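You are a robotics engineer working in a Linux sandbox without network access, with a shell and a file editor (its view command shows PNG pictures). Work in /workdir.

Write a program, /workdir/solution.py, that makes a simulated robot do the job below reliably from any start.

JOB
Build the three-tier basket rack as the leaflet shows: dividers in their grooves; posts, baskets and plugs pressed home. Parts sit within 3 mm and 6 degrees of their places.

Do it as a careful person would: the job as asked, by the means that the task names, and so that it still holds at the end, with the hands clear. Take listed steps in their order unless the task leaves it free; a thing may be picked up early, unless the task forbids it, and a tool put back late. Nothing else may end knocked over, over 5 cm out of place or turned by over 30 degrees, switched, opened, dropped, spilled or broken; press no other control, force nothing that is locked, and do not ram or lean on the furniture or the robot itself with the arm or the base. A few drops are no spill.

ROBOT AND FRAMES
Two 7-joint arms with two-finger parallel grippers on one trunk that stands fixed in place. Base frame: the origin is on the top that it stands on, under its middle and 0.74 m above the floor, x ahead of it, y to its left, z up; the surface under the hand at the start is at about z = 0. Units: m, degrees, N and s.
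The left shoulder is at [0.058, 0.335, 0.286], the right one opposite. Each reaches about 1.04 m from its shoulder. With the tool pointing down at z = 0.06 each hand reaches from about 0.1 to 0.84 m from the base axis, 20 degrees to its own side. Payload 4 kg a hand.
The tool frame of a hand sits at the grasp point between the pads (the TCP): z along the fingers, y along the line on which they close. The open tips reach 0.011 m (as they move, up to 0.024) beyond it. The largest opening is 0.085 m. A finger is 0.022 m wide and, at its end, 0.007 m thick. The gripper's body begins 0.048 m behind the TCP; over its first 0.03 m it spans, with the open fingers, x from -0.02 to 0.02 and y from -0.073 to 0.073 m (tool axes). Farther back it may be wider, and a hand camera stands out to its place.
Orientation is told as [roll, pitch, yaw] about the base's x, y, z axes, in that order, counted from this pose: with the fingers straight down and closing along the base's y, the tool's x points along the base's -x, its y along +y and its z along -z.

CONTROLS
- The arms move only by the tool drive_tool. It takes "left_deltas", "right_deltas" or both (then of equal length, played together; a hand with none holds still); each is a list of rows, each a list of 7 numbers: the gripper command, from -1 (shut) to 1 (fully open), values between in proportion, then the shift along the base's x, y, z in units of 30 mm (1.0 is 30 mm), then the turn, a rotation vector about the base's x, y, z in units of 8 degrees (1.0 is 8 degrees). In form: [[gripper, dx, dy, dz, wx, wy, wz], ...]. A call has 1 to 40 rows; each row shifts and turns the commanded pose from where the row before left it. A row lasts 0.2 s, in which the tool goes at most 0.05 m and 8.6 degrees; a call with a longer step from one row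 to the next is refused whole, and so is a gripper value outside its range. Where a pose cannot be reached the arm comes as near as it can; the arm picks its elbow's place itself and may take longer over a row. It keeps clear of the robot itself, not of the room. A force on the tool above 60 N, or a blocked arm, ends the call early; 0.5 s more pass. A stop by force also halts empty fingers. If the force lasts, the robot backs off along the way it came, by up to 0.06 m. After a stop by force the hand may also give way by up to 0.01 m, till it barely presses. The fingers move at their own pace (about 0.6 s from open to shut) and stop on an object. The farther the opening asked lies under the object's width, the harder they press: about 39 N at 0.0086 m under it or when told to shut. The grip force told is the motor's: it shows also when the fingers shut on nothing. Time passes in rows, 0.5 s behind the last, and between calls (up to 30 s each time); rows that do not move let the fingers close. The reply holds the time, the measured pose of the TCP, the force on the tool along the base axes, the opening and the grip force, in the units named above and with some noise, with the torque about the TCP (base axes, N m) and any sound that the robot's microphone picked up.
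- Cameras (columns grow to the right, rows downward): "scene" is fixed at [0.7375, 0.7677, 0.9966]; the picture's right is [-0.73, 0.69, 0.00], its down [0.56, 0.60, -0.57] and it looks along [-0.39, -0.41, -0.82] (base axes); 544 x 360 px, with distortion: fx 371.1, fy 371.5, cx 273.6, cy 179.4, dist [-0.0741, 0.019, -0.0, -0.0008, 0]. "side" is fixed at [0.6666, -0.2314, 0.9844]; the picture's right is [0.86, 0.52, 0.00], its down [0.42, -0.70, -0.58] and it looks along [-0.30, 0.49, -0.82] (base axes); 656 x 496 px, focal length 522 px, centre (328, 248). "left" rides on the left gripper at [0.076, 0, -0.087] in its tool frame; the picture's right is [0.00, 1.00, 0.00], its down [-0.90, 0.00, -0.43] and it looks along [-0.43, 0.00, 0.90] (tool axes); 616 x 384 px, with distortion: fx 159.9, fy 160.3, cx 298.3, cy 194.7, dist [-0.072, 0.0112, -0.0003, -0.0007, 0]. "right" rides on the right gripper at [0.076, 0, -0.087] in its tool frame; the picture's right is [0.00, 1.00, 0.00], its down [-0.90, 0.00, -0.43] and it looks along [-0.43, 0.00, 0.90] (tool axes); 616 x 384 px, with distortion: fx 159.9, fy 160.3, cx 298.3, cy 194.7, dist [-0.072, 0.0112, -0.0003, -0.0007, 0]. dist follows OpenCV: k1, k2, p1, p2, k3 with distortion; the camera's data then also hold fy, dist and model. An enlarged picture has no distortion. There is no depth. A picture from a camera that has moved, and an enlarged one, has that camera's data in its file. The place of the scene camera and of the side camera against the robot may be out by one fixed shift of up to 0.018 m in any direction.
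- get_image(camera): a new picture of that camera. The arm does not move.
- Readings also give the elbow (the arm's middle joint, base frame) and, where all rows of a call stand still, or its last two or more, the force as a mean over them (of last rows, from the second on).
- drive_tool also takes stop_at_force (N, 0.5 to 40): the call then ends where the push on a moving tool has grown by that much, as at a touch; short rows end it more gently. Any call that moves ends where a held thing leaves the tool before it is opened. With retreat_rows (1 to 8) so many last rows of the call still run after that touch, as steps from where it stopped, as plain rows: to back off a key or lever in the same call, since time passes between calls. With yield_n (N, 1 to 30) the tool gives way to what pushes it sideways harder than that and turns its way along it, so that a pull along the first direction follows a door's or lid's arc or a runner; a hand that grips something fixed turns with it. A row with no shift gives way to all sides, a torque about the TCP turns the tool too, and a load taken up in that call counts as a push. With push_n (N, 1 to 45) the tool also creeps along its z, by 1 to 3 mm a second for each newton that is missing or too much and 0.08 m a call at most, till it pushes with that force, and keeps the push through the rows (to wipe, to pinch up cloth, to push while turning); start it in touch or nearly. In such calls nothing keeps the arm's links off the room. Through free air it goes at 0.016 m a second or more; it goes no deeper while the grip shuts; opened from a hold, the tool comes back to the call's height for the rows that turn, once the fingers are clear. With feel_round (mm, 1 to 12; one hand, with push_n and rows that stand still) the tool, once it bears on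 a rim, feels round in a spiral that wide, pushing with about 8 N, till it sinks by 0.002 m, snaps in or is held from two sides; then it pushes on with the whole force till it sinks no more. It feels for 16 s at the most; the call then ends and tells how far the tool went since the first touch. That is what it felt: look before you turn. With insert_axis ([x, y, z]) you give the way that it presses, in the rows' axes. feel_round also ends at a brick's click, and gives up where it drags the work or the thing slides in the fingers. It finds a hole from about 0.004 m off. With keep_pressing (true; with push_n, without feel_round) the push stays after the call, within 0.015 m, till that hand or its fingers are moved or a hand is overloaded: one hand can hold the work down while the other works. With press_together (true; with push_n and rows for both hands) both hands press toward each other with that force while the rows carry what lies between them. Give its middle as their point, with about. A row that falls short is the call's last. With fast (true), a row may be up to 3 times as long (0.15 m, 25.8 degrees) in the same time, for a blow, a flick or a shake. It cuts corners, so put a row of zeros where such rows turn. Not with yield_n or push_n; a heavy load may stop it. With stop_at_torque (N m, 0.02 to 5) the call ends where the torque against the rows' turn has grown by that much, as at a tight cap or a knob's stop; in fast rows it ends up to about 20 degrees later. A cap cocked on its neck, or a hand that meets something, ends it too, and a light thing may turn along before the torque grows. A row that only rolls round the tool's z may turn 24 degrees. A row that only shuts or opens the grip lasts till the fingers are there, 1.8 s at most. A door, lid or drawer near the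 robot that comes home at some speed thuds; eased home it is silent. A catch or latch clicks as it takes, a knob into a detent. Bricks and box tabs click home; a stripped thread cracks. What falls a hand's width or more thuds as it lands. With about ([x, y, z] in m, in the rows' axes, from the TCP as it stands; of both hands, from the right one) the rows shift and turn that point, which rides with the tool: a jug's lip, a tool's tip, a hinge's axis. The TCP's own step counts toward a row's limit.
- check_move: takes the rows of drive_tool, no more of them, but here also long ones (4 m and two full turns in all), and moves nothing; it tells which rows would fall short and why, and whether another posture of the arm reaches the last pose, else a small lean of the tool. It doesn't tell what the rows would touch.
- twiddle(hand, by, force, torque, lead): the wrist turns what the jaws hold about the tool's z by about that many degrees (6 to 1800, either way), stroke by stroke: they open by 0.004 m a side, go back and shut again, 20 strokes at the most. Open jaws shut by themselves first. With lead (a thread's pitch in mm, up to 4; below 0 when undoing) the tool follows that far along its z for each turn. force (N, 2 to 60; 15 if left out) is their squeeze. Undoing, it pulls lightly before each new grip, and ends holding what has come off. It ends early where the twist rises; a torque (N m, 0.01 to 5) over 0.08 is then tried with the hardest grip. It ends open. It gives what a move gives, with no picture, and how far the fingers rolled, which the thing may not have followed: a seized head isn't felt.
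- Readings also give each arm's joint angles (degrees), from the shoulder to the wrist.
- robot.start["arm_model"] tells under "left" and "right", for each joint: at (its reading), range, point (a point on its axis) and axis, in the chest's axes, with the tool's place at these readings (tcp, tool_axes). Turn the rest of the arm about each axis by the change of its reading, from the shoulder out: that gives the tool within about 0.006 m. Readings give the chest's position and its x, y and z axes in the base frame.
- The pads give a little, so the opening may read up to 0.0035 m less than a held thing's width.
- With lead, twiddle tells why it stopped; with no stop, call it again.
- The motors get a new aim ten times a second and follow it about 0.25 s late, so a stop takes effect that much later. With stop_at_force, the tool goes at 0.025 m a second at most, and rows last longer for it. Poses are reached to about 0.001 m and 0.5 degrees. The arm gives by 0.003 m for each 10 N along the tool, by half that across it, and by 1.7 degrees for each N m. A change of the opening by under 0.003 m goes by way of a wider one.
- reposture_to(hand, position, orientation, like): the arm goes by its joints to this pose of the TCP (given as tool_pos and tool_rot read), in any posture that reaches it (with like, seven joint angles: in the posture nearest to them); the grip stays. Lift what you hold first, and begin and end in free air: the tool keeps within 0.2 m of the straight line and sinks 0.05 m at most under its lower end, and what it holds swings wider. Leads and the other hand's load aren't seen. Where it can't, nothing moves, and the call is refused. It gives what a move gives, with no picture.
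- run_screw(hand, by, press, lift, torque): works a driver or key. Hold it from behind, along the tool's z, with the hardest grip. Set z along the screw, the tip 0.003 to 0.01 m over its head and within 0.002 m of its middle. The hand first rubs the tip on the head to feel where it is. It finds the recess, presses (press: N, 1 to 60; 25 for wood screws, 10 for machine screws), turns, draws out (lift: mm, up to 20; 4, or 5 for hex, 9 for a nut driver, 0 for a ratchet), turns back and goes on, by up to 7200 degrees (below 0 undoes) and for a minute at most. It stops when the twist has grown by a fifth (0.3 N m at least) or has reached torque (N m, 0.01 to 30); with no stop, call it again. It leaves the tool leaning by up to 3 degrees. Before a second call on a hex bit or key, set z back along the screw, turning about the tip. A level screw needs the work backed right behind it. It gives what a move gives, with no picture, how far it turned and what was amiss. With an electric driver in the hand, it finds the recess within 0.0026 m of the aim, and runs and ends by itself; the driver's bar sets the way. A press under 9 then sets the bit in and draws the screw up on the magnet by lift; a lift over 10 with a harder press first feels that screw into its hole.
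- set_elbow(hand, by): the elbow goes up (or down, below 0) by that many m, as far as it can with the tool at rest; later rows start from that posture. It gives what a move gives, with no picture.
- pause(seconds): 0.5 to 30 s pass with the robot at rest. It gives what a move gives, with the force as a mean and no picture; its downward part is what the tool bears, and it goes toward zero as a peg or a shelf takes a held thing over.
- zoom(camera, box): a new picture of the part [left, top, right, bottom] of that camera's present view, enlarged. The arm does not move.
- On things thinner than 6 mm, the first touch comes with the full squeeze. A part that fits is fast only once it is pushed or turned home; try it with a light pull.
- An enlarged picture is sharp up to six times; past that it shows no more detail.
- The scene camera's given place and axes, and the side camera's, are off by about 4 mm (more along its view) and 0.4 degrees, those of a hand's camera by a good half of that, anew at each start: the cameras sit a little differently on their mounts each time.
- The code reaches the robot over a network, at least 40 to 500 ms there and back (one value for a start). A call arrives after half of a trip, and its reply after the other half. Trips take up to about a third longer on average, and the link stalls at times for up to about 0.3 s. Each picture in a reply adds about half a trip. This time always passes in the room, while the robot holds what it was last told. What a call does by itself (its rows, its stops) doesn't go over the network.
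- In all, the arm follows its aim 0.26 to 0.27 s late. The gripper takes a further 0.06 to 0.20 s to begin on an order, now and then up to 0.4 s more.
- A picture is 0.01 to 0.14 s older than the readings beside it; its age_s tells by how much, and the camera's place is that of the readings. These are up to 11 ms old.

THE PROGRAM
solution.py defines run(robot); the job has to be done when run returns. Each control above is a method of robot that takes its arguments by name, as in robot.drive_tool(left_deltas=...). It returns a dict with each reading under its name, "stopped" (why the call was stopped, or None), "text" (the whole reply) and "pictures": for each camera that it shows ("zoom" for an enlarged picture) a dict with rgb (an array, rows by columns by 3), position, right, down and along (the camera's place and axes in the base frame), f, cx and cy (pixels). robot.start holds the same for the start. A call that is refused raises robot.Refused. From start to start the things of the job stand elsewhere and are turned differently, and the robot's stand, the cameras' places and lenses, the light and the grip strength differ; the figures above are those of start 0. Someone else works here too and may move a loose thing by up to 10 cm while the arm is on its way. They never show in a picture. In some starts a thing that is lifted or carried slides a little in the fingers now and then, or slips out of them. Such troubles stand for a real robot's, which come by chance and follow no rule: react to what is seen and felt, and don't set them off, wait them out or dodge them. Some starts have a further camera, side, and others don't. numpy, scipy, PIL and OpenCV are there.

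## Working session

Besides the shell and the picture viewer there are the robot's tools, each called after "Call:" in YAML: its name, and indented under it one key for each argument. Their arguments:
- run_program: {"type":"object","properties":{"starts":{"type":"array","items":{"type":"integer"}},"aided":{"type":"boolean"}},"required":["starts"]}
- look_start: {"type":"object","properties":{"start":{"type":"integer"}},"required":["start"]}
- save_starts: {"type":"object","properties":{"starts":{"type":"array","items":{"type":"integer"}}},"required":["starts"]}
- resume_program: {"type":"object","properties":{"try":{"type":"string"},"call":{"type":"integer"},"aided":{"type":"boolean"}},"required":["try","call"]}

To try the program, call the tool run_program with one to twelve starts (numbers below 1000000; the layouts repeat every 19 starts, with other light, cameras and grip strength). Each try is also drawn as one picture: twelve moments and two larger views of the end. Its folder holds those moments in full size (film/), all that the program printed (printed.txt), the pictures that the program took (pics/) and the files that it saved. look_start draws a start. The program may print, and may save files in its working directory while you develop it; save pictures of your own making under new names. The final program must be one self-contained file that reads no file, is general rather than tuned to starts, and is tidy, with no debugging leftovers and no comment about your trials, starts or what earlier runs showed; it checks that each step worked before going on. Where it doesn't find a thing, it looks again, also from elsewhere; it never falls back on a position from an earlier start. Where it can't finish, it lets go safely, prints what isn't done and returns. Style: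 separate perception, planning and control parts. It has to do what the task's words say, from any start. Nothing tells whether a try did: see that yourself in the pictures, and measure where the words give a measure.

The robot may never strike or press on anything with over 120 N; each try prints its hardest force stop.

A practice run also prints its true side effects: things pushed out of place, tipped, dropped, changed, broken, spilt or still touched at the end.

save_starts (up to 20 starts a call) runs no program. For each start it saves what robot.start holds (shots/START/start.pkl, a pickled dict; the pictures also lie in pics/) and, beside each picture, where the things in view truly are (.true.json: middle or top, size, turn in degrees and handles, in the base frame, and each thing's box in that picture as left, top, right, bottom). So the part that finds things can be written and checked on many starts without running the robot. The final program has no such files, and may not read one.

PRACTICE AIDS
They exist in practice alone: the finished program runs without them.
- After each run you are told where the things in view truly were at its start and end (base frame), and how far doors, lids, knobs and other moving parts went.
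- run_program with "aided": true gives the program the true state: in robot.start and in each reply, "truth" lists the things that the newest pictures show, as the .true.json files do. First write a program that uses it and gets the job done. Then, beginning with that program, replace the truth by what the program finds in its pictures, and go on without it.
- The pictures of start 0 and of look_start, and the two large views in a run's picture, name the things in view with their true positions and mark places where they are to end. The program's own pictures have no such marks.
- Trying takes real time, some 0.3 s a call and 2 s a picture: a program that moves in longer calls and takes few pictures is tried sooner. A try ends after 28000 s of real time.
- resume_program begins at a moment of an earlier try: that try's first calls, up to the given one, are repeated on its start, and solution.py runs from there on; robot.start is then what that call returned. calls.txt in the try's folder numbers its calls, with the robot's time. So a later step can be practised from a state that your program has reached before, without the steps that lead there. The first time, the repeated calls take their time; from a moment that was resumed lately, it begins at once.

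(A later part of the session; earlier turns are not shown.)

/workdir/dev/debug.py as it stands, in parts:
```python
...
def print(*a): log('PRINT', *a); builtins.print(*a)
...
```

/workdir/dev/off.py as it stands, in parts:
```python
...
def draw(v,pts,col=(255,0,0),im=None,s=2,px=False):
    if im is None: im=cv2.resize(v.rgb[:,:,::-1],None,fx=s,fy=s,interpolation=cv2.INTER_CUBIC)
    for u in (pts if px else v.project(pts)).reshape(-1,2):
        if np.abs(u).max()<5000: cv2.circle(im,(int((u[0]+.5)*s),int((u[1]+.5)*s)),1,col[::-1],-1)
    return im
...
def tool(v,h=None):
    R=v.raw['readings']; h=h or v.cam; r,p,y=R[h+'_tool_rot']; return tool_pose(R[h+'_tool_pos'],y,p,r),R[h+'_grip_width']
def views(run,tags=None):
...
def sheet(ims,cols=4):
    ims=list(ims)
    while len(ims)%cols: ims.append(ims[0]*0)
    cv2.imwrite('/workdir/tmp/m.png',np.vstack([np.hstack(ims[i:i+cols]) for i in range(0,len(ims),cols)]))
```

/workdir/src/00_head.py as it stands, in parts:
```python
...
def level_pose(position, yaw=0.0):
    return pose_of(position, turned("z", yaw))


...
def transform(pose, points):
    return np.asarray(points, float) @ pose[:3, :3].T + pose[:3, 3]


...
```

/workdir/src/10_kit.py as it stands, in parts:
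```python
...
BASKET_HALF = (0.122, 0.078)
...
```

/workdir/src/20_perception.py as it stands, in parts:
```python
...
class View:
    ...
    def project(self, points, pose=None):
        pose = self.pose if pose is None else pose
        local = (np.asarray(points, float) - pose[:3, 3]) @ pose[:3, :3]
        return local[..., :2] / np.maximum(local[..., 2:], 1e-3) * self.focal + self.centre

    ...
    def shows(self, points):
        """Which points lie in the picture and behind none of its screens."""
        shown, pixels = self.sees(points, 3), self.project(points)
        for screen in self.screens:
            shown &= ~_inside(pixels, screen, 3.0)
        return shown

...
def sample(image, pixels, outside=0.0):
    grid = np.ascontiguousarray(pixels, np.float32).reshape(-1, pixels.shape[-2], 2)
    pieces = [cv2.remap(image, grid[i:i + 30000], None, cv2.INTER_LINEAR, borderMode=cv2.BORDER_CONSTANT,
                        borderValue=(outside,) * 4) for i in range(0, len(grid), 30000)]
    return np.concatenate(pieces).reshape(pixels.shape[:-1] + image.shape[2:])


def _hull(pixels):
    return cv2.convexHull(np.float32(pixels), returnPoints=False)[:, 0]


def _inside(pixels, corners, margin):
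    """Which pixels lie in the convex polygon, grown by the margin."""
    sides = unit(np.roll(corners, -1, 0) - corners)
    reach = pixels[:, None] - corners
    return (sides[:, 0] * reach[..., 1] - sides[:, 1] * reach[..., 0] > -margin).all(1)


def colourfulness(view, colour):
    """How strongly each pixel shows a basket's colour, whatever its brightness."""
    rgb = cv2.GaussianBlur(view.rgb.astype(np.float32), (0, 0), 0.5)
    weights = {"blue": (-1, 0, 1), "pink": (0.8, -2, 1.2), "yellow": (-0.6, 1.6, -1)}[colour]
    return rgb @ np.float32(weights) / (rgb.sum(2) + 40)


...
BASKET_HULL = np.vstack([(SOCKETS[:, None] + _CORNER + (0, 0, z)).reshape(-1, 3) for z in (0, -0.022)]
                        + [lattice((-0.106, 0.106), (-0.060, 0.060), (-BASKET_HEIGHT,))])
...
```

View /workdir/tmp/m.png

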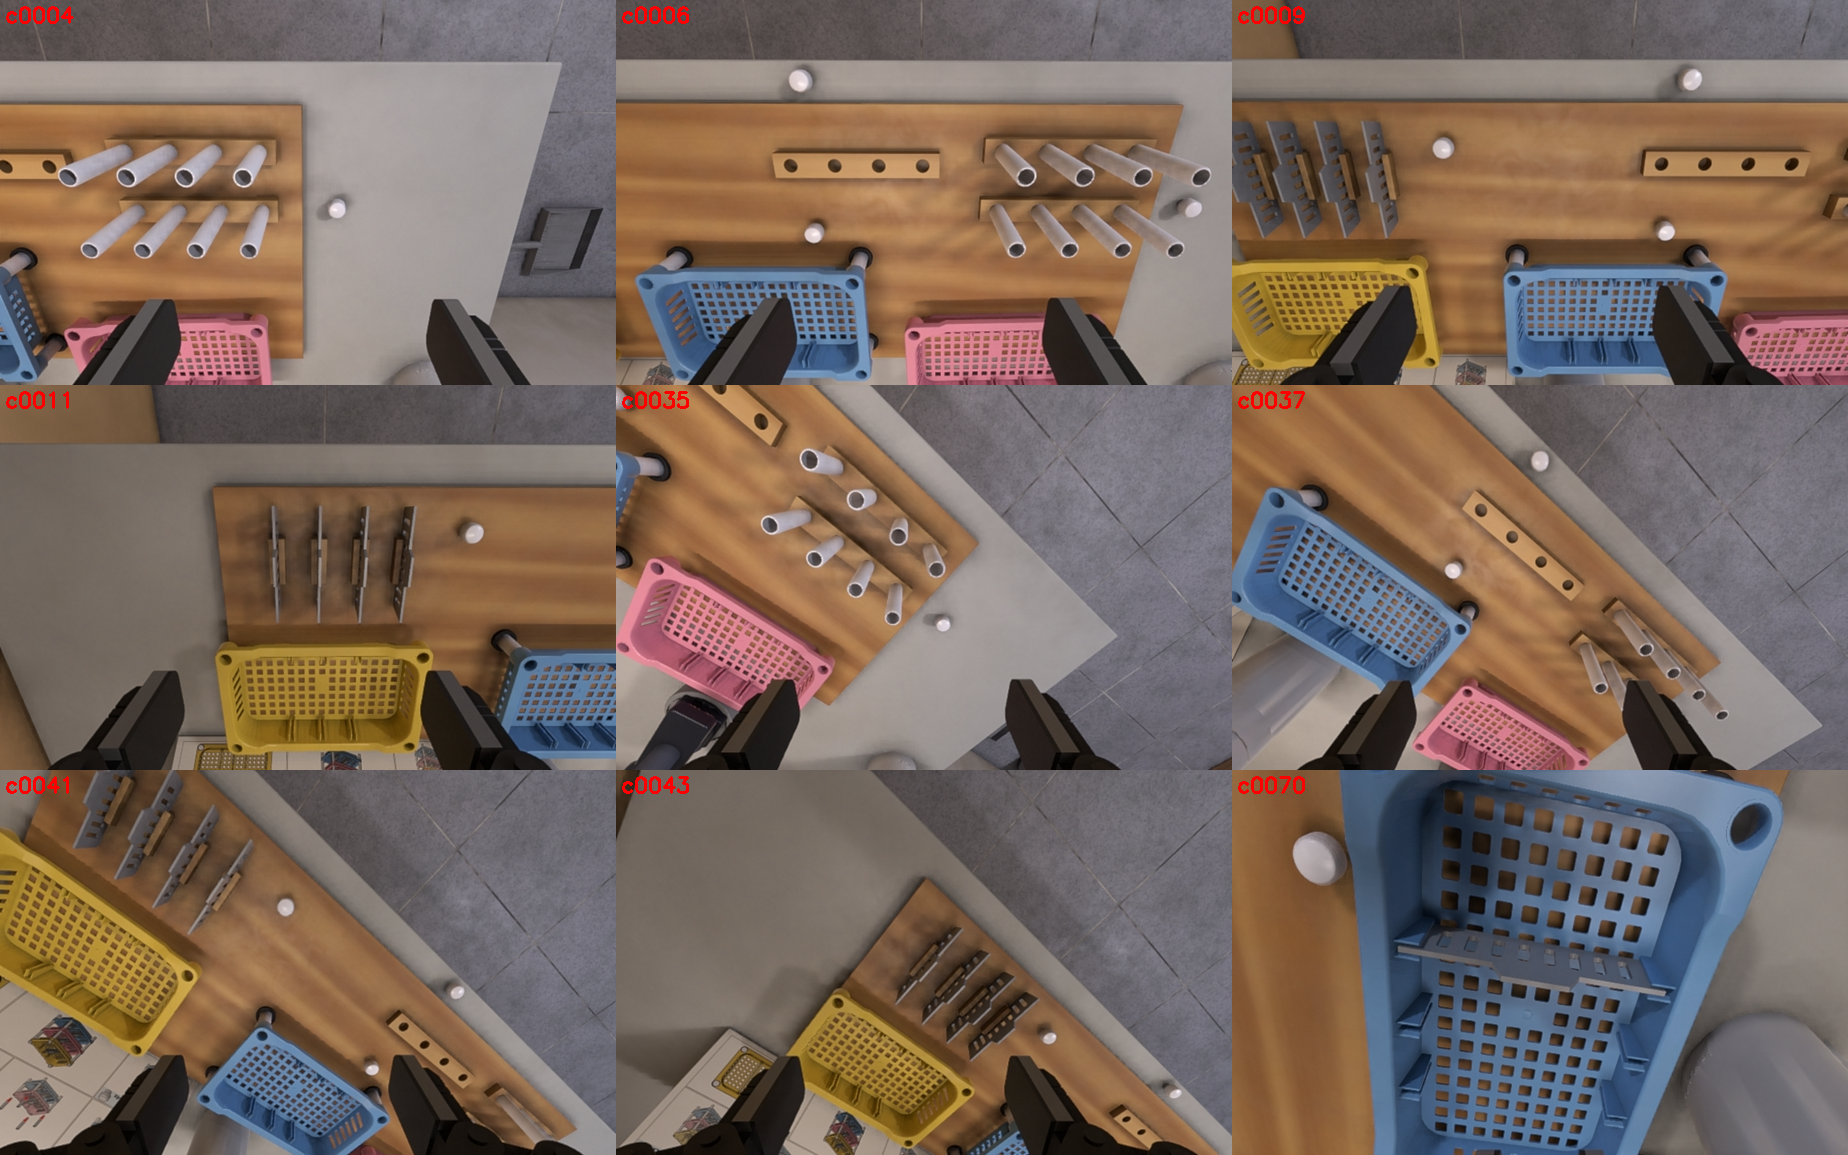

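```bash
cd /workdir && cat > tmp/h3.py <<'E'
exec(open('/workdir/dev/off.py').read())
o=[]
for v in views('014*',['confirm','seat_basket','measure_posts','measure_basket']):
    if v.tag=='confirm' and not any(p[1]=='pink' and not p[2] and np.linalg.norm(p[3][:3,3]-tool(v)[0][:3,3])<0.12 for p in v.raw['parts']): continue
    if v.tag=='confirm':
        P=level_pose((0.1398,0.0122,0.06),91.5); score=colourfulness(v,'pink'); im=None
        hull = v.project(transform(P, BASKET_HULL)); hull=hull[_hull(hull)]
        for axis, side in itertools.product((0, 1), (-1, 1)):
            rim = np.zeros((13, 3))
            rim[:, axis], rim[:, 1 - axis] = side * (BASKET_HALF[axis] - 0.005), np.linspace(-0.9, 0.9, 13) * BASKET_HALF[1 - axis]
            inner, outer = transform(P, rim), transform(P, rim + 0.011 * side * np.eye(3)[axis])
            shown = v.shows(inner) & v.shows(outer) & ~_inside(v.project(outer), hull, 1.0)
            print(axis,side,shown.sum(),shown.any() and [sample(score, v.project(p[shown])[None])[0].round(2) for p in (inner,outer)])
            im=draw(v,inner,(0,255,0),im,1); im=draw(v,outer,(255,0,0),im,1)
        o.append(im)
    elif len(o)<9: o.append(v.rgb[:,:,::-1]); print(v.name,v.tag)
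sheet([cv2.resize(i,(616,384)) for i in o[2:11]],3)
E
python tmp/h3.py
```

```text
c0053 measure_basket
c0080 measure_basket
c0101 measure_basket
c0118 measure_basket
c0134 measure_basket
c0153 measure_basket
c0161 measure_posts
0 -1 13 [array([ 0.14,  0.16,  0.17,  0.16,  0.16,  0.03,  0.01,  0.04,  0.02, -0.01,  0.01, -0.01,  0.01], dtype=float32), array([0.01, 0.  , 0.  , 0.  , 0.  , 0.03, 0.03, 0.04, 0.02, 0.01, 0.01, 0.01, 0.  ], dtype=float32)]
0 1 13 [array([0.14, 0.13, 0.13, 0.16, 0.17, 0.16, 0.16, 0.16, 0.16, 0.16, 0.16, 0.17, 0.16], dtype=float32), array([-0.03, -0.01, -0.02, -0.03, -0.01, -0.02, -0.  ,  0.  ,  0.  ,  0.  , -0.  , -0.  , -0.  ], dtype=float32)]
1 -1 13 [array([0.17, 0.16, 0.15, 0.17, 0.16, 0.16, 0.16, 0.16, 0.16, 0.17, 0.17, 0.17, 0.14], dtype=float32), array([ 0.01, -0.02, -0.02, -0.  ,  0.  ,  0.  ,  0.01,  0.  ,  0.  , -0.02, -0.01, -0.01, -0.01], dtype=float32)]
1 1 13 [array([0.03, 0.02, 0.15, 0.05, 0.04, 0.11, 0.13, 0.14, 0.13, 0.07, 0.13, 0.16, 0.19], dtype=float32), array([ 0.01, -0.  , -0.  , -0.  , -0.  ,  0.01,  0.02,  0.01,  0.02, -0.  , -0.  , -0.  , -0.  ], dtype=float32)]
c0196 seat_basket
```

View /workdir/tmp/m.png

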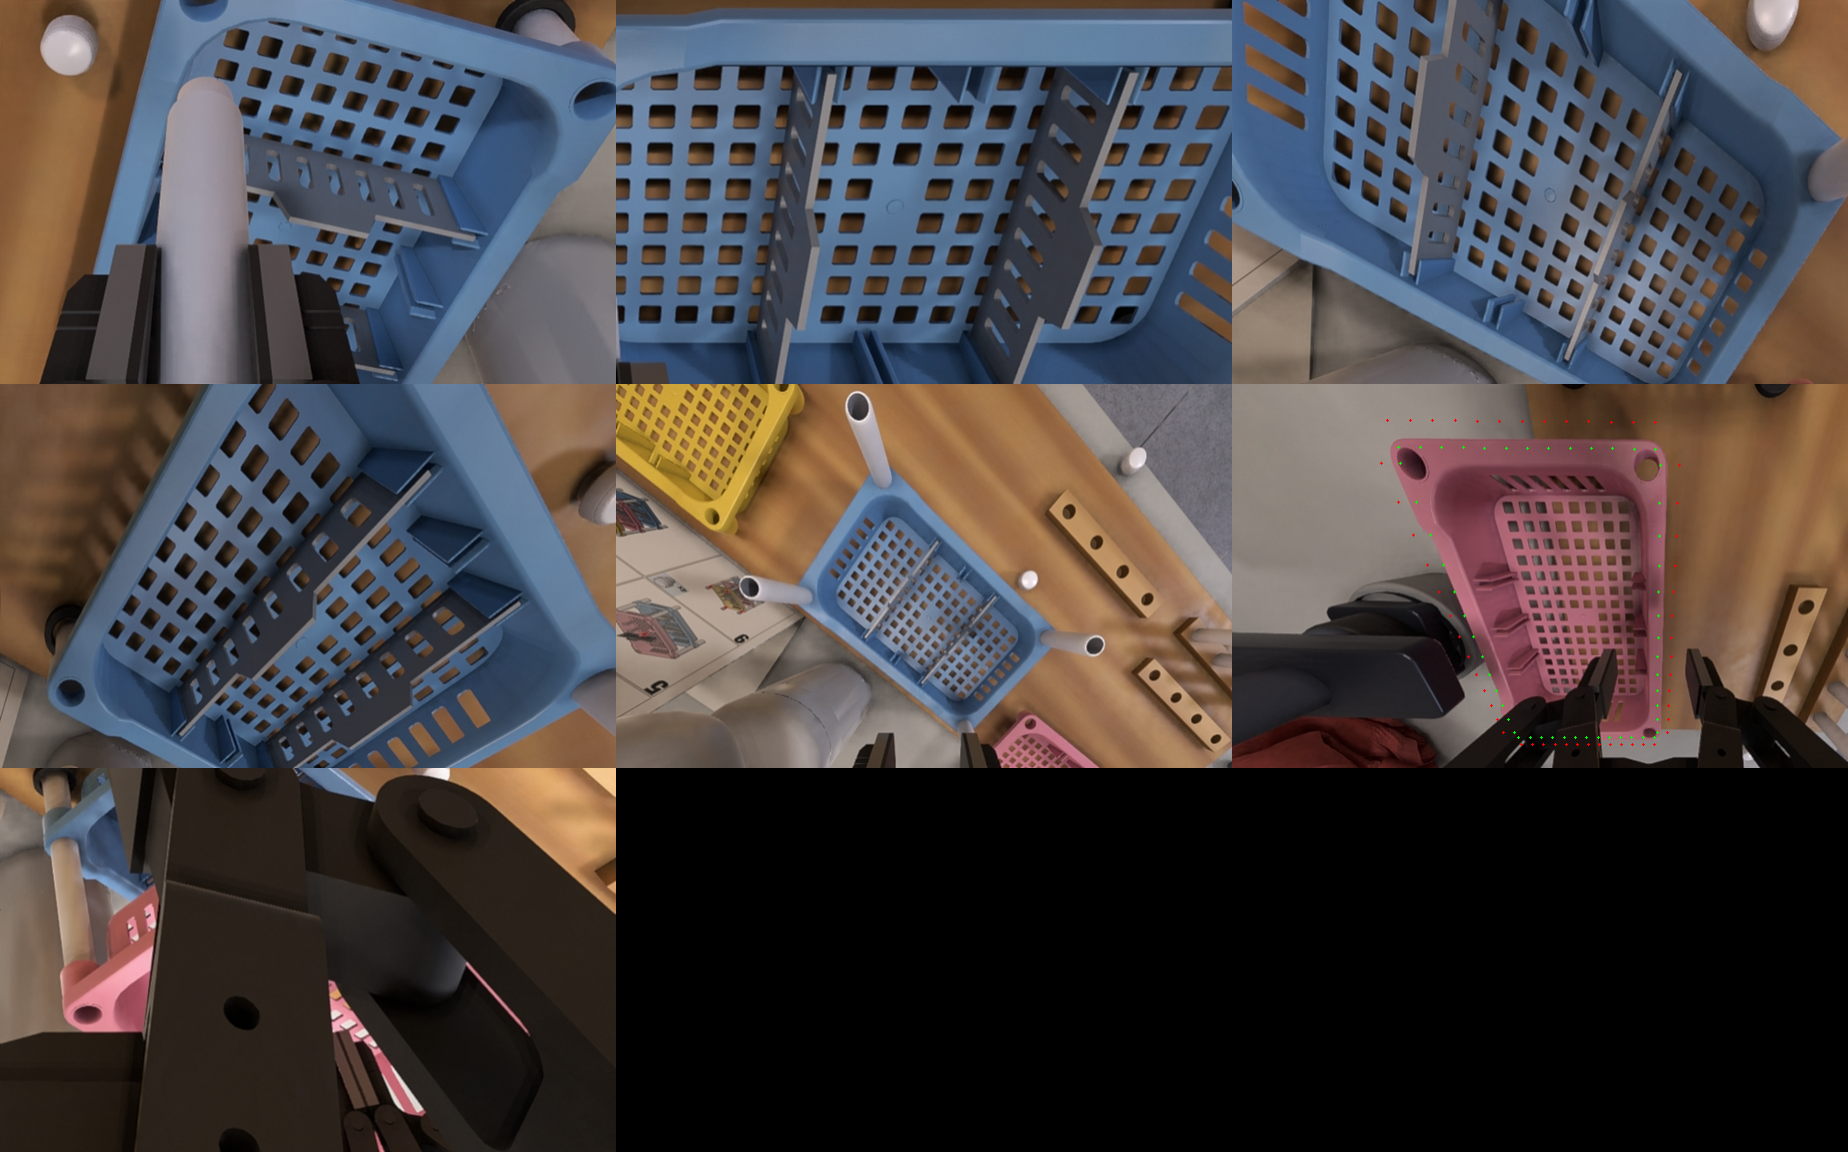

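```bash
cd /workdir && wc -l src/*.py && cat src/00_head.py src/10_kit.py
```

```text
  105 src/00_head.py
  128 src/10_kit.py
  264 src/20_perception.py
  280 src/25_edges.py
  478 src/30_planning.py
  199 src/40_control.py
  411 src/50_job.py
 1865 total
"""Builds the three-tier basket rack.

The parts of this file, in order: the kit's measures, perception, planning, control and the job.
Poses are 4 x 4 matrices in the base frame; lengths are in m, angles in degrees unless named otherwise.
"""
import heapq
import itertools
from dataclasses import dataclass

import cv2
import numpy as np
from scipy.optimize import least_squares
from scipy.spatial.transform import Rotation

HANDS = ("left", "right")
UP = np.array([0.0, 0.0, 1.0])


class Trouble(Exception):
    """A step did not work."""


class Slipped(Trouble):
    """A held part left the fingers."""

    def __init__(self, part):
        super().__init__(f"the {part.name} slipped from the fingers")
        self.part = part


# ======================================================================================
# Poses
# ======================================================================================

def pose_of(position=(0, 0, 0), rotation=None):
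    pose = np.eye(4)
    pose[:3, 3] = position
    if rotation is not None:
        pose[:3, :3] = rotation
    return pose


def turned(axes, angles):
    return Rotation.from_euler(axes, angles, degrees=True).as_matrix()


def level_pose(position, yaw=0.0):
    return pose_of(position, turned("z", yaw))


FINGERS_DOWN = np.diag([-1.0, 1.0, -1.0])


def tool_pose(position, yaw=0.0, pitch=0.0, roll=0.0):
    return pose_of(position, turned("xyz", [roll, pitch, yaw]) @ FINGERS_DOWN)


def shifted(pose, shift):
    moved = pose.copy()
    moved[..., :3, 3] += shift
    return moved


def inverse(pose):
    return pose_of(-pose[:3, :3].T @ pose[:3, 3], pose[:3, :3].T)


def transform(pose, points):
    return np.asarray(points, float) @ pose[:3, :3].T + pose[:3, 3]


def nudged(pose, step):
    """The pose after a shift and a rotation vector (rad), both in its own axes."""
    return pose @ pose_of(step[:3], Rotation.from_rotvec(step[3:6]).as_matrix())


def yaw_of(pose):
    return np.degrees(np.arctan2(pose[1, 0], pose[0, 0]))


def lean_of(pose):
    return np.degrees(np.arccos(np.clip(pose[2, 2], -1, 1)))


def angle_between(a, b):
    return np.degrees(Rotation.from_matrix(a[:3, :3].T @ b[:3, :3]).magnitude())


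def gap_between(a, b):
    return np.linalg.norm(a[:3, 3] - b[:3, 3])


def unit(vectors):
    vectors = np.asarray(vectors, float)
    return vectors / np.maximum(np.linalg.norm(vectors, axis=-1, keepdims=True), 1e-12)


def lattice(*axes):
    return np.array(list(itertools.product(*axes)), float)


def box_corners(middle, half):
    return np.asarray(middle, float) + lattice((-1, 1), (-1, 1), (-1, 1)) * half


# ======================================================================================
# The kit. Each part's frame sits in the middle of its top, z up, x along its long side.
# ======================================================================================

TABLE, BOARD = 0.0, 0.012
BLUE_TOP = BOARD + 0.060
BASKET_HALF = (0.122, 0.078)
BASKET_HEIGHT = 0.048
SOCKETS = lattice((-0.110, 0.110), (-0.066, 0.066), (0,))
TIER = 0.105
POST_LENGTH, POST_RADIUS, SPIGOT = 0.105, 0.0085, 0.012
DIVIDER_HEIGHT = 0.049
PLUG_HEIGHT, PLUG_RADIUS, PLUG_DOME = 0.023, 0.010, 0.0125
HEIGHT = {"basket": BASKET_HEIGHT, "post": POST_LENGTH, "divider": DIVIDER_HEIGHT, "plug": PLUG_HEIGHT}
COUNT = {"basket": 3, "post": 8, "divider": 4, "plug": 4}

# The room that is left free for the leaflet, which leans behind the kit, counted from the blue basket.
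LEAFLET_PLACE, LEAFLET_HALF = (-0.183, 0.31, 0.068), (0.01, 0.22, 0.16)

# Solids as rounded boxes: middle, half sizes, rounding.
SOLIDS = {
    "basket": [((0, s * 0.071, -0.026), (0.115, 0.007, 0.022), 0) for s in (-1, 1)]
    + [((s * 0.115, 0, -0.024), (0.007, 0.078, 0.024), 0) for s in (-1, 1)]
    + [((0, 0, -0.046), (0.110, 0.066, 0.002), 0)],
    "post": [((0, 0, -POST_LENGTH / 2), (0, 0, POST_LENGTH / 2 - 0.006), POST_RADIUS)],
    "divider": [((0, 0, -0.031), (0.061, 0.0012, 0.018), 0), ((0, 0, -0.007), (0.018, 0.0012, 0.007), 0)],
    "plug": [((0, 0, -PLUG_HEIGHT / 2), (0, 0, 0.003), PLUG_RADIUS)],
    "leg": [((0, 0, -0.030), (0, 0, 0.020), 0.009), ((0, 0, -0.056), (0.008, 0.008, 0), 0.006)],
    "post holder": [((0, 0, -0.101), (0.014, 0.014, 0.006), 0.001)],
    "divider holder": [((0, 0, -0.040), (0.027, 0.008, 0.009), 0)],
    "ground": [((0, 0, -0.05), (1.5, 1.5, 0.05), 0)],
}


def _balls(points, radius):
    return np.column_stack([points, np.full(len(points), radius)])


# The same solids as balls (x, y, z, radius), for a part that is carried.
BALLS = {
    "basket": np.vstack([
        _balls(lattice(np.linspace(-0.114, 0.114, 13), (-0.070, 0.070), (-0.008,)), 0.008),
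        _balls(lattice((-0.114, 0.114), np.linspace(-0.05, 0.05, 6), (-0.008,)), 0.008),
        _balls(lattice(np.linspace(-0.099, 0.099, 11), np.linspace(-0.055, 0.055, 6), (-0.040,)), 0.008)]),
    "post": _balls(lattice((0,), (0,), np.linspace(-0.097, -0.008, 9)), POST_RADIUS),
    "divider": _balls(lattice(np.linspace(-0.057, 0.057, 11), (0,), (-0.045, -0.031, -0.017)), 0.004),
    "plug": _balls(lattice((0,), (0,), (-0.009, -0.014)), 0.009),
}


@dataclass(eq=False)
class Part:
    kind: str
    pose: np.ndarray
    colour: str = ""
    fitted: bool = False

    @property
    def name(self):
        return f"{self.colour} {self.kind}".strip()

    @property
    def fallen(self):
        return lean_of(self.pose) > 35


def symmetries_of(kind):
    return np.array([level_pose((0, 0, 0), yaw) for yaw in range(0, 360, 15 if kind in ("post", "plug") else 180)])


def middle_of(kind, pose):
    return transform(pose, (0, 0, -HEIGHT[kind] / 2))


def corners_of(kind, pose, margin=0.0):
    """The corners of the boxes that hold a part."""
    return transform(pose, np.vstack([box_corners(middle, np.add(half, rounding + margin)) for middle, half, rounding in SOLIDS[kind]]))


def laid(kind, yaw, surface):
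    """The pose of a part that lies over the origin: a divider on its face, another with its x down."""
    rotation = turned("z", yaw) @ turned("x" if kind == "divider" else "y", 90)
    rise = {"post": POST_RADIUS, "plug": PLUG_RADIUS, "divider": 0.0012}[kind]
    return pose_of((surface + rise) * UP + rotation[:, 2] * HEIGHT[kind] / 2, rotation)


def standing(kind, surface):
    """The poses, over the origin, in which a part may stand on a surface or in its holder."""
    top = surface + HEIGHT[kind] + (0.0025 if kind == "post" else 0)
    return [level_pose(top * UP, yaw) for yaw in np.arange(0, 180, 7.5 if kind == "divider" else 180)]


def lying(kind, surface):
    """The poses, over the origin, in which a part may lie after a fall."""
    poses = [laid(kind, yaw, surface) for yaw in np.arange(0, 360, 20 if kind == "plug" else 7.5)]
    return poses + ([pose_of(surface * UP, turned("y", 180))] if kind == "plug" else [])


@dataclass(eq=False)
class Slot:
    """A part's place in the frame of the basket that bears it."""
    kind: str
    base: str
    pose: np.ndarray
    colour: str = ""
    part: Part = None

    @property
    def name(self):
        return f"{self.colour} {self.kind} on the {self.base} basket".strip()


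def leaflet():
    """The leaflet's steps after the first, which stands built; the slots of a step have no order."""
    def dividers(base, *places):
        return [Slot("divider", base, level_pose((x, 0, 0.004), 90)) for x in places]

    def corners(kind, base, rise):
        return [Slot(kind, base, pose_of(socket + rise * UP)) for socket in SOCKETS]

    def basket(colour, base):
        return [Slot("basket", base, pose_of(TIER * UP), colour)]

    return [dividers("blue", -0.040, 0.040), corners("post", "blue", POST_LENGTH - SPIGOT), basket("pink", "blue"),
            dividers("pink", 0), corners("post", "pink", POST_LENGTH - SPIGOT), basket("yellow", "pink"),
            dividers("yellow", 0), corners("plug", "yellow", PLUG_DOME)]
```

```bash
cd /workdir && cat src/20_perception.py
```

```text
# ======================================================================================
# Perception: parts' poses from pictures
# ======================================================================================

class View:
    """An undistorted picture. mount is the correction of its camera's pose, shared by all its pictures."""

    def __init__(self, picture, mount):
        self.rgb = np.asarray(picture["rgb"], np.uint8)
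        axes = Rotation.from_matrix(np.column_stack([picture["right"], picture["down"], picture["along"]]))
        self.told = pose_of(picture["position"], axes.as_matrix())
        self.mount = mount
        self.focal = np.array([picture["f"], picture.get("fy", picture["f"])], float)
        self.centre = np.array([picture["cx"], picture["cy"]], float)
        self.size = np.array(self.rgb.shape[1::-1])
        self.edges, self.screens, self._poses = {}, [], {}

    @property
    def pose(self):
        key = self.mount.tobytes()
        if key not in self._poses:
            self._poses[key] = nudged(self.told, self.mount)
        return self._poses[key]

    def hide(self, points):
        """Notes that a convex thing with these corners stands in front of what is looked at."""
        pixels = self.project(points)
        self.screens.append(pixels[_hull(pixels)])

    def project(self, points, pose=None):
        pose = self.pose if pose is None else pose
        local = (np.asarray(points, float) - pose[:3, 3]) @ pose[:3, :3]
        return local[..., :2] / np.maximum(local[..., 2:], 1e-3) * self.focal + self.centre

    def sees(self, points, border=2):
        pixels, ahead = self.project(points), (points - self.pose[:3, 3]) @ self.pose[:3, 2] > 0.01
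        return ((pixels > border) & (pixels < self.size - 1 - border)).all(-1) & ahead

    def shows(self, points):
        """Which points lie in the picture and behind none of its screens."""
        shown, pixels = self.sees(points, 3), self.project(points)
        for screen in self.screens:
            shown &= ~_inside(pixels, screen, 3.0)
        return shown

    def on_plane(self, pixels, height):
        """Where the pixels' rays meet the level plane."""
        pose, pixels = self.pose, np.asarray(pixels, float)
        rays = np.concatenate([(pixels - self.centre) / self.focal, np.ones_like(pixels[..., :1])], -1) @ pose[:3, :3].T
        return pose[:3, 3] + rays * (height - pose[2, 3]) / np.minimum(rays[..., 2:], -0.05)

    def flatten(self, image, plane, half, grain):
        """The image as it lies on the x-y plane of a pose; outside the picture it is nan."""
        xs, ys = (np.arange(-round(h / grain), round(h / grain) + 1) * grain for h in half)
        points = np.stack(np.broadcast_arrays(xs[None], ys[:, None], 0.0), -1)
        return sample(image, self.project(transform(plane, points)), np.nan), points


def sample(image, pixels, outside=0.0):
    grid = np.ascontiguousarray(pixels, np.float32).reshape(-1, pixels.shape[-2], 2)
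    pieces = [cv2.remap(image, grid[i:i + 30000], None, cv2.INTER_LINEAR, borderMode=cv2.BORDER_CONSTANT,
                        borderValue=(outside,) * 4) for i in range(0, len(grid), 30000)]
    return np.concatenate(pieces).reshape(pixels.shape[:-1] + image.shape[2:])


def _hull(pixels):
    return cv2.convexHull(np.float32(pixels), returnPoints=False)[:, 0]


def _inside(pixels, corners, margin):
    """Which pixels lie in the convex polygon, grown by the margin."""
    sides = unit(np.roll(corners, -1, 0) - corners)
    reach = pixels[:, None] - corners
    return (sides[:, 0] * reach[..., 1] - sides[:, 1] * reach[..., 0] > -margin).all(1)


def colourfulness(view, colour):
    """How strongly each pixel shows a basket's colour, whatever its brightness."""
    rgb = cv2.GaussianBlur(view.rgb.astype(np.float32), (0, 0), 0.5)
    weights = {"blue": (-1, 0, 1), "pink": (0.8, -2, 1.2), "yellow": (-0.6, 1.6, -1)}[colour]
    return rgb @ np.float32(weights) / (rgb.sum(2) + 40)


def disc(radius):
    return cv2.getStructuringElement(cv2.MORPH_ELLIPSE, (2 * int(radius) + 1,) * 2)


# --- Baskets: found by colour and outline, measured by the holes in their floors ---

FLOOR_LEVEL = -0.045
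HOLE_PITCH = np.array([0.01332, 0.01309])
HOLE_CELLS = np.array([cell for cell in lattice(range(15), range(8)) if tuple(cell) not in ((7, 3), (7, 4))])
HOLES = np.column_stack([(HOLE_CELLS - (7, 3.5)) * HOLE_PITCH, np.full(len(HOLE_CELLS), FLOOR_LEVEL)])
_CORNER = 0.012 * np.array([(np.cos(a), np.sin(a), 0) for a in np.arange(12) * np.pi / 6])
BASKET_HULL = np.vstack([(SOCKETS[:, None] + _CORNER + (0, 0, z)).reshape(-1, 3) for z in (0, -0.022)]
                        + [lattice((-0.106, 0.106), (-0.060, 0.060), (-BASKET_HEIGHT,))])


def basket_outlines(view, colour, top):
    """Level poses of baskets whose outlines fit patches of the colour, the best first."""
    score = colourfulness(view, colour)
    contours = []
    for share, neck in ((0.42, 1), (0.65, 2)):
        mask = (score > max(0.07, share * np.percentile(score, 99))).astype(np.uint8)
        mask = cv2.morphologyEx(cv2.morphologyEx(mask, cv2.MORPH_CLOSE, disc(1)), cv2.MORPH_OPEN, disc(neck))
        contours += cv2.findContours(mask, cv2.RETR_EXTERNAL, cv2.CHAIN_APPROX_SIMPLE)[0]
    ways = np.array([(np.cos(a), np.sin(a)) for a in np.arange(48) * np.pi / 24]).T
    found = []
    for contour in contours:
        if cv2.contourArea(contour) < 1500:
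            continue
        pixels = contour[:, 0].astype(float)
        middle, sides, angle = cv2.minAreaRect(np.float32(view.on_plane(pixels, top)[:, :2] * 1000))
        if not (170 < max(sides) < 340 and 110 < min(sides) < 240):
            continue
        extents = pixels @ ways
        inside = ((pixels > 1) & (pixels < view.size - 2)).all(1)[extents.argmax(0)]

        def misfit(x):
            hull = view.project(transform(level_pose((x[0], x[1], top), x[2]), BASKET_HULL))
            return ((hull @ ways).max(0) - extents.max(0)) * inside

        guess = [middle[0] / 1000, middle[1] / 1000, angle + (0 if sides[0] > sides[1] else 90)]
        fit = least_squares(misfit, guess, loss="cauchy", f_scale=2.0, x_scale=(0.001, 0.001, 0.5))
        found.append((np.abs(fit.fun).mean(), level_pose((fit.x[0], fit.x[1], top), fit.x[2])))
    return [pose for _, pose in sorted(found, key=lambda entry: entry[0])]


def hole_spots(view, colour, pose):
    """The middles of what look like floor holes, in the frame of a basket at about this pose."""
    grain = 0.0006
    flat, points = view.flatten(colourfulness(view, colour), pose @ pose_of((0, 0, FLOOR_LEVEL)), (0.135, 0.085), grain)
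    flat = np.nan_to_num(flat, nan=-1.0)
    window = np.ones((25, 25), np.uint8)
    solid = cv2.morphologyEx(cv2.GaussianBlur(flat, (0, 0), 1.0), cv2.MORPH_CLOSE, window)
    open_ = np.maximum(cv2.morphologyEx(cv2.GaussianBlur(flat, (0, 0), 2.0), cv2.MORPH_OPEN, window), 0)
    mask = (solid > 0.04) & (solid - flat > np.maximum(0.5 * (solid - open_), 0.025))
    mask = cv2.morphologyEx(mask.astype(np.uint8), cv2.MORPH_OPEN, disc(2))
    _, _, stats, middles = cv2.connectedComponentsWithStats(mask, connectivity=4)
    sides, areas = stats[:, 2:4] * grain, stats[:, 4] * grain ** 2
    good = (sides.min(1) > 0.0048) & (sides.max(1) < 0.0122) & (areas > 0.62 * sides.prod(1))
    if good.any():
        good &= areas > 0.68 * np.median(areas[good])
    return np.column_stack([points[0, 0, :2] + middles[good] * grain, np.full(good.sum(), FLOOR_LEVEL)])


def _largest_lattice(spots):
    """The largest group of spots that are each other's neighbours in the floor's grid, with their cells."""
    steps = (spots[None, :, :2] - spots[:, None, :2]) / HOLE_PITCH
    cells = np.round(steps)
    linked = (np.abs(cells).sum(2) == 1) & (np.linalg.norm(steps - cells, axis=2) < 0.25)
    best, left = {}, set(range(len(spots)))
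    while left:
        queue = [left.pop()]
        group = {queue[0]: np.zeros(2)}
        for i in queue:
            for j in left.intersection(np.flatnonzero(linked[i]).tolist()):
                group[j] = group[i] + cells[i, j]
                left.remove(j)
                queue.append(j)
        best = max(best, group, key=len)
    return np.array(list(best)), np.array(list(best.values()))


@dataclass
class Sighting:
    """Floor holes of a basket, matched to pixels of a view."""
    view: View
    holes: np.ndarray
    pixels: np.ndarray
    pose: np.ndarray


FREE = (0.02, 0.02, 0.02, 0.15, 0.15, 0.15)
STANDING = (0.02, 0.02, 0.00002, 0.0002, 0.0002, 0.15)


def _softened(misses, scale):
    return misses / (1 + (misses / scale) ** 2) ** 0.25


def _fit_holes(view, pose, holes, pixels, doubt):
    def misfit(step):
        return np.r_[_softened((view.project(transform(nudged(pose, step), holes)) - pixels).ravel(), 0.5), 0.3 * step / doubt]

    return nudged(pose, least_squares(misfit, np.zeros(6), x_scale=0.001, max_nfev=25).x)


def _matched(view, pose, pixels, within):
    """The floor holes that have a spot within so many m, and those spots' pixels."""
    local = inverse(pose)
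    eye, camera = transform(local, view.pose[:3, 3]), local @ view.pose
    rays = np.column_stack([(pixels - view.centre) / view.focal, np.ones(len(pixels))]) @ camera[:3, :3].T
    spots = eye + rays * (FLOOR_LEVEL - eye[2]) / rays[:, 2:]
    gaps = np.linalg.norm(HOLES[:, None] - spots[None], axis=2)
    near = gaps.min(1) < within
    return HOLES[near], pixels[gaps.argmin(1)[near]]


def sight_basket(view, colour, guess, doubt=STANDING, fewest=16):
    """A basket's exact pose near a guess, or None."""
    spots = hole_spots(view, colour, guess)
    if len(spots) < fewest:
        return None
    pixels = view.project(transform(guess, spots))
    members, cells = _largest_lattice(spots)
    if len(members) < 8:
        return None
    cells += np.round(np.median(spots[members, :2] / HOLE_PITCH + (7, 3.5) - cells, axis=0))
    holes = np.column_stack([(cells - (7, 3.5)) * HOLE_PITCH, spots[members, 2]])
    pose = _fit_holes(view, guess, holes, pixels[members], doubt)
    options = [pose @ pose_of((*(shift * HOLE_PITCH), 0)) for shift in lattice(range(-2, 3), range(-1, 2))]
    pose = max(options, key=lambda option: len(_matched(view, option, pixels, 0.003)[0]) - gap_between(option, guess) / 0.009)
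    for within in (0.003, 0.0012):
        holes, matches = _matched(view, pose, pixels, within)
        if len(holes) < fewest:
            return None
        pose = _fit_holes(view, pose, holes, matches, doubt)
        if within == 0.003:
            pixels = view.project(transform(pose, hole_spots(view, colour, pose)))
            if len(pixels) < fewest:
                return None
    return Sighting(view, holes, matches, pose) if np.ptp(holes[:, :2], axis=0).min() > 0.025 else None


def rim_agrees(view, colour, pose):
    """Whether the basket's colour ends at its rim on all sides that are seen: the holes alone repeat."""
    score = colourfulness(view, colour)
    hull = view.project(transform(pose, BASKET_HULL))
    hull, verdicts = hull[_hull(hull)], []
    for axis, side in itertools.product((0, 1), (-1, 1)):
        rim = np.zeros((13, 3))
        rim[:, axis], rim[:, 1 - axis] = side * (BASKET_HALF[axis] - 0.005), np.linspace(-0.9, 0.9, 13) * BASKET_HALF[1 - axis]
        inner, outer = transform(pose, rim), transform(pose, rim + 0.011 * side * np.eye(3)[axis])
        shown = view.shows(inner) & view.shows(outer) & ~_inside(view.project(outer), hull, 1.0)
        if shown.sum() >= 4:
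            on, off = (sample(score, view.project(points[shown])[None])[0] for points in (inner, outer))
            verdicts.append(np.mean((on > 0.06) & (off < 0.6 * on)) > 0.45)
    return len(verdicts) >= 2 and all(verdicts)


def calibrate(sightings, mounts, top):
    """Corrects the cameras' mounts in place from sightings of one basket that stood still; gives its pose."""
    pose = level_pose((*sightings[0].pose[:2, 3], top), yaw_of(sightings[0].pose))
    which = [[sighting.view.mount is mount for mount in mounts].index(True) for sighting in sightings]
    mount_doubt = np.tile([0.002, 0.002, 0.004] + [0.004] * 3, len(mounts))
    view_doubt = np.tile([0.00025] * 3 + [0.0005] * 3, len(sightings))

    def misfit(x):
        basket = nudged(pose, x[:6])
        shared, own = x[6:6 + len(mount_doubt)], x[6 + len(mount_doubt):]
        errors = [0.3 * shared / mount_doubt, 0.3 * own / view_doubt, 0.3 * x[2:5] / 0.0003]
        for sighting, i, extra in zip(sightings, which, own.reshape(-1, 6)):
            camera = nudged(sighting.view.told, shared[6 * i:6 * i + 6] + extra)
            misses = (sighting.view.project(transform(basket, sighting.holes), camera) - sighting.pixels).ravel()
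            errors.append(0.5 * _softened(misses, 0.7))
        return np.concatenate(errors)

    x = least_squares(misfit, np.zeros(6 + len(mount_doubt) + len(view_doubt)), x_scale=0.001, max_nfev=12).x
    for i, mount in enumerate(mounts):
        mount[:] = x[6 + 6 * i:12 + 6 * i]
    return nudged(pose, x[:6])
```

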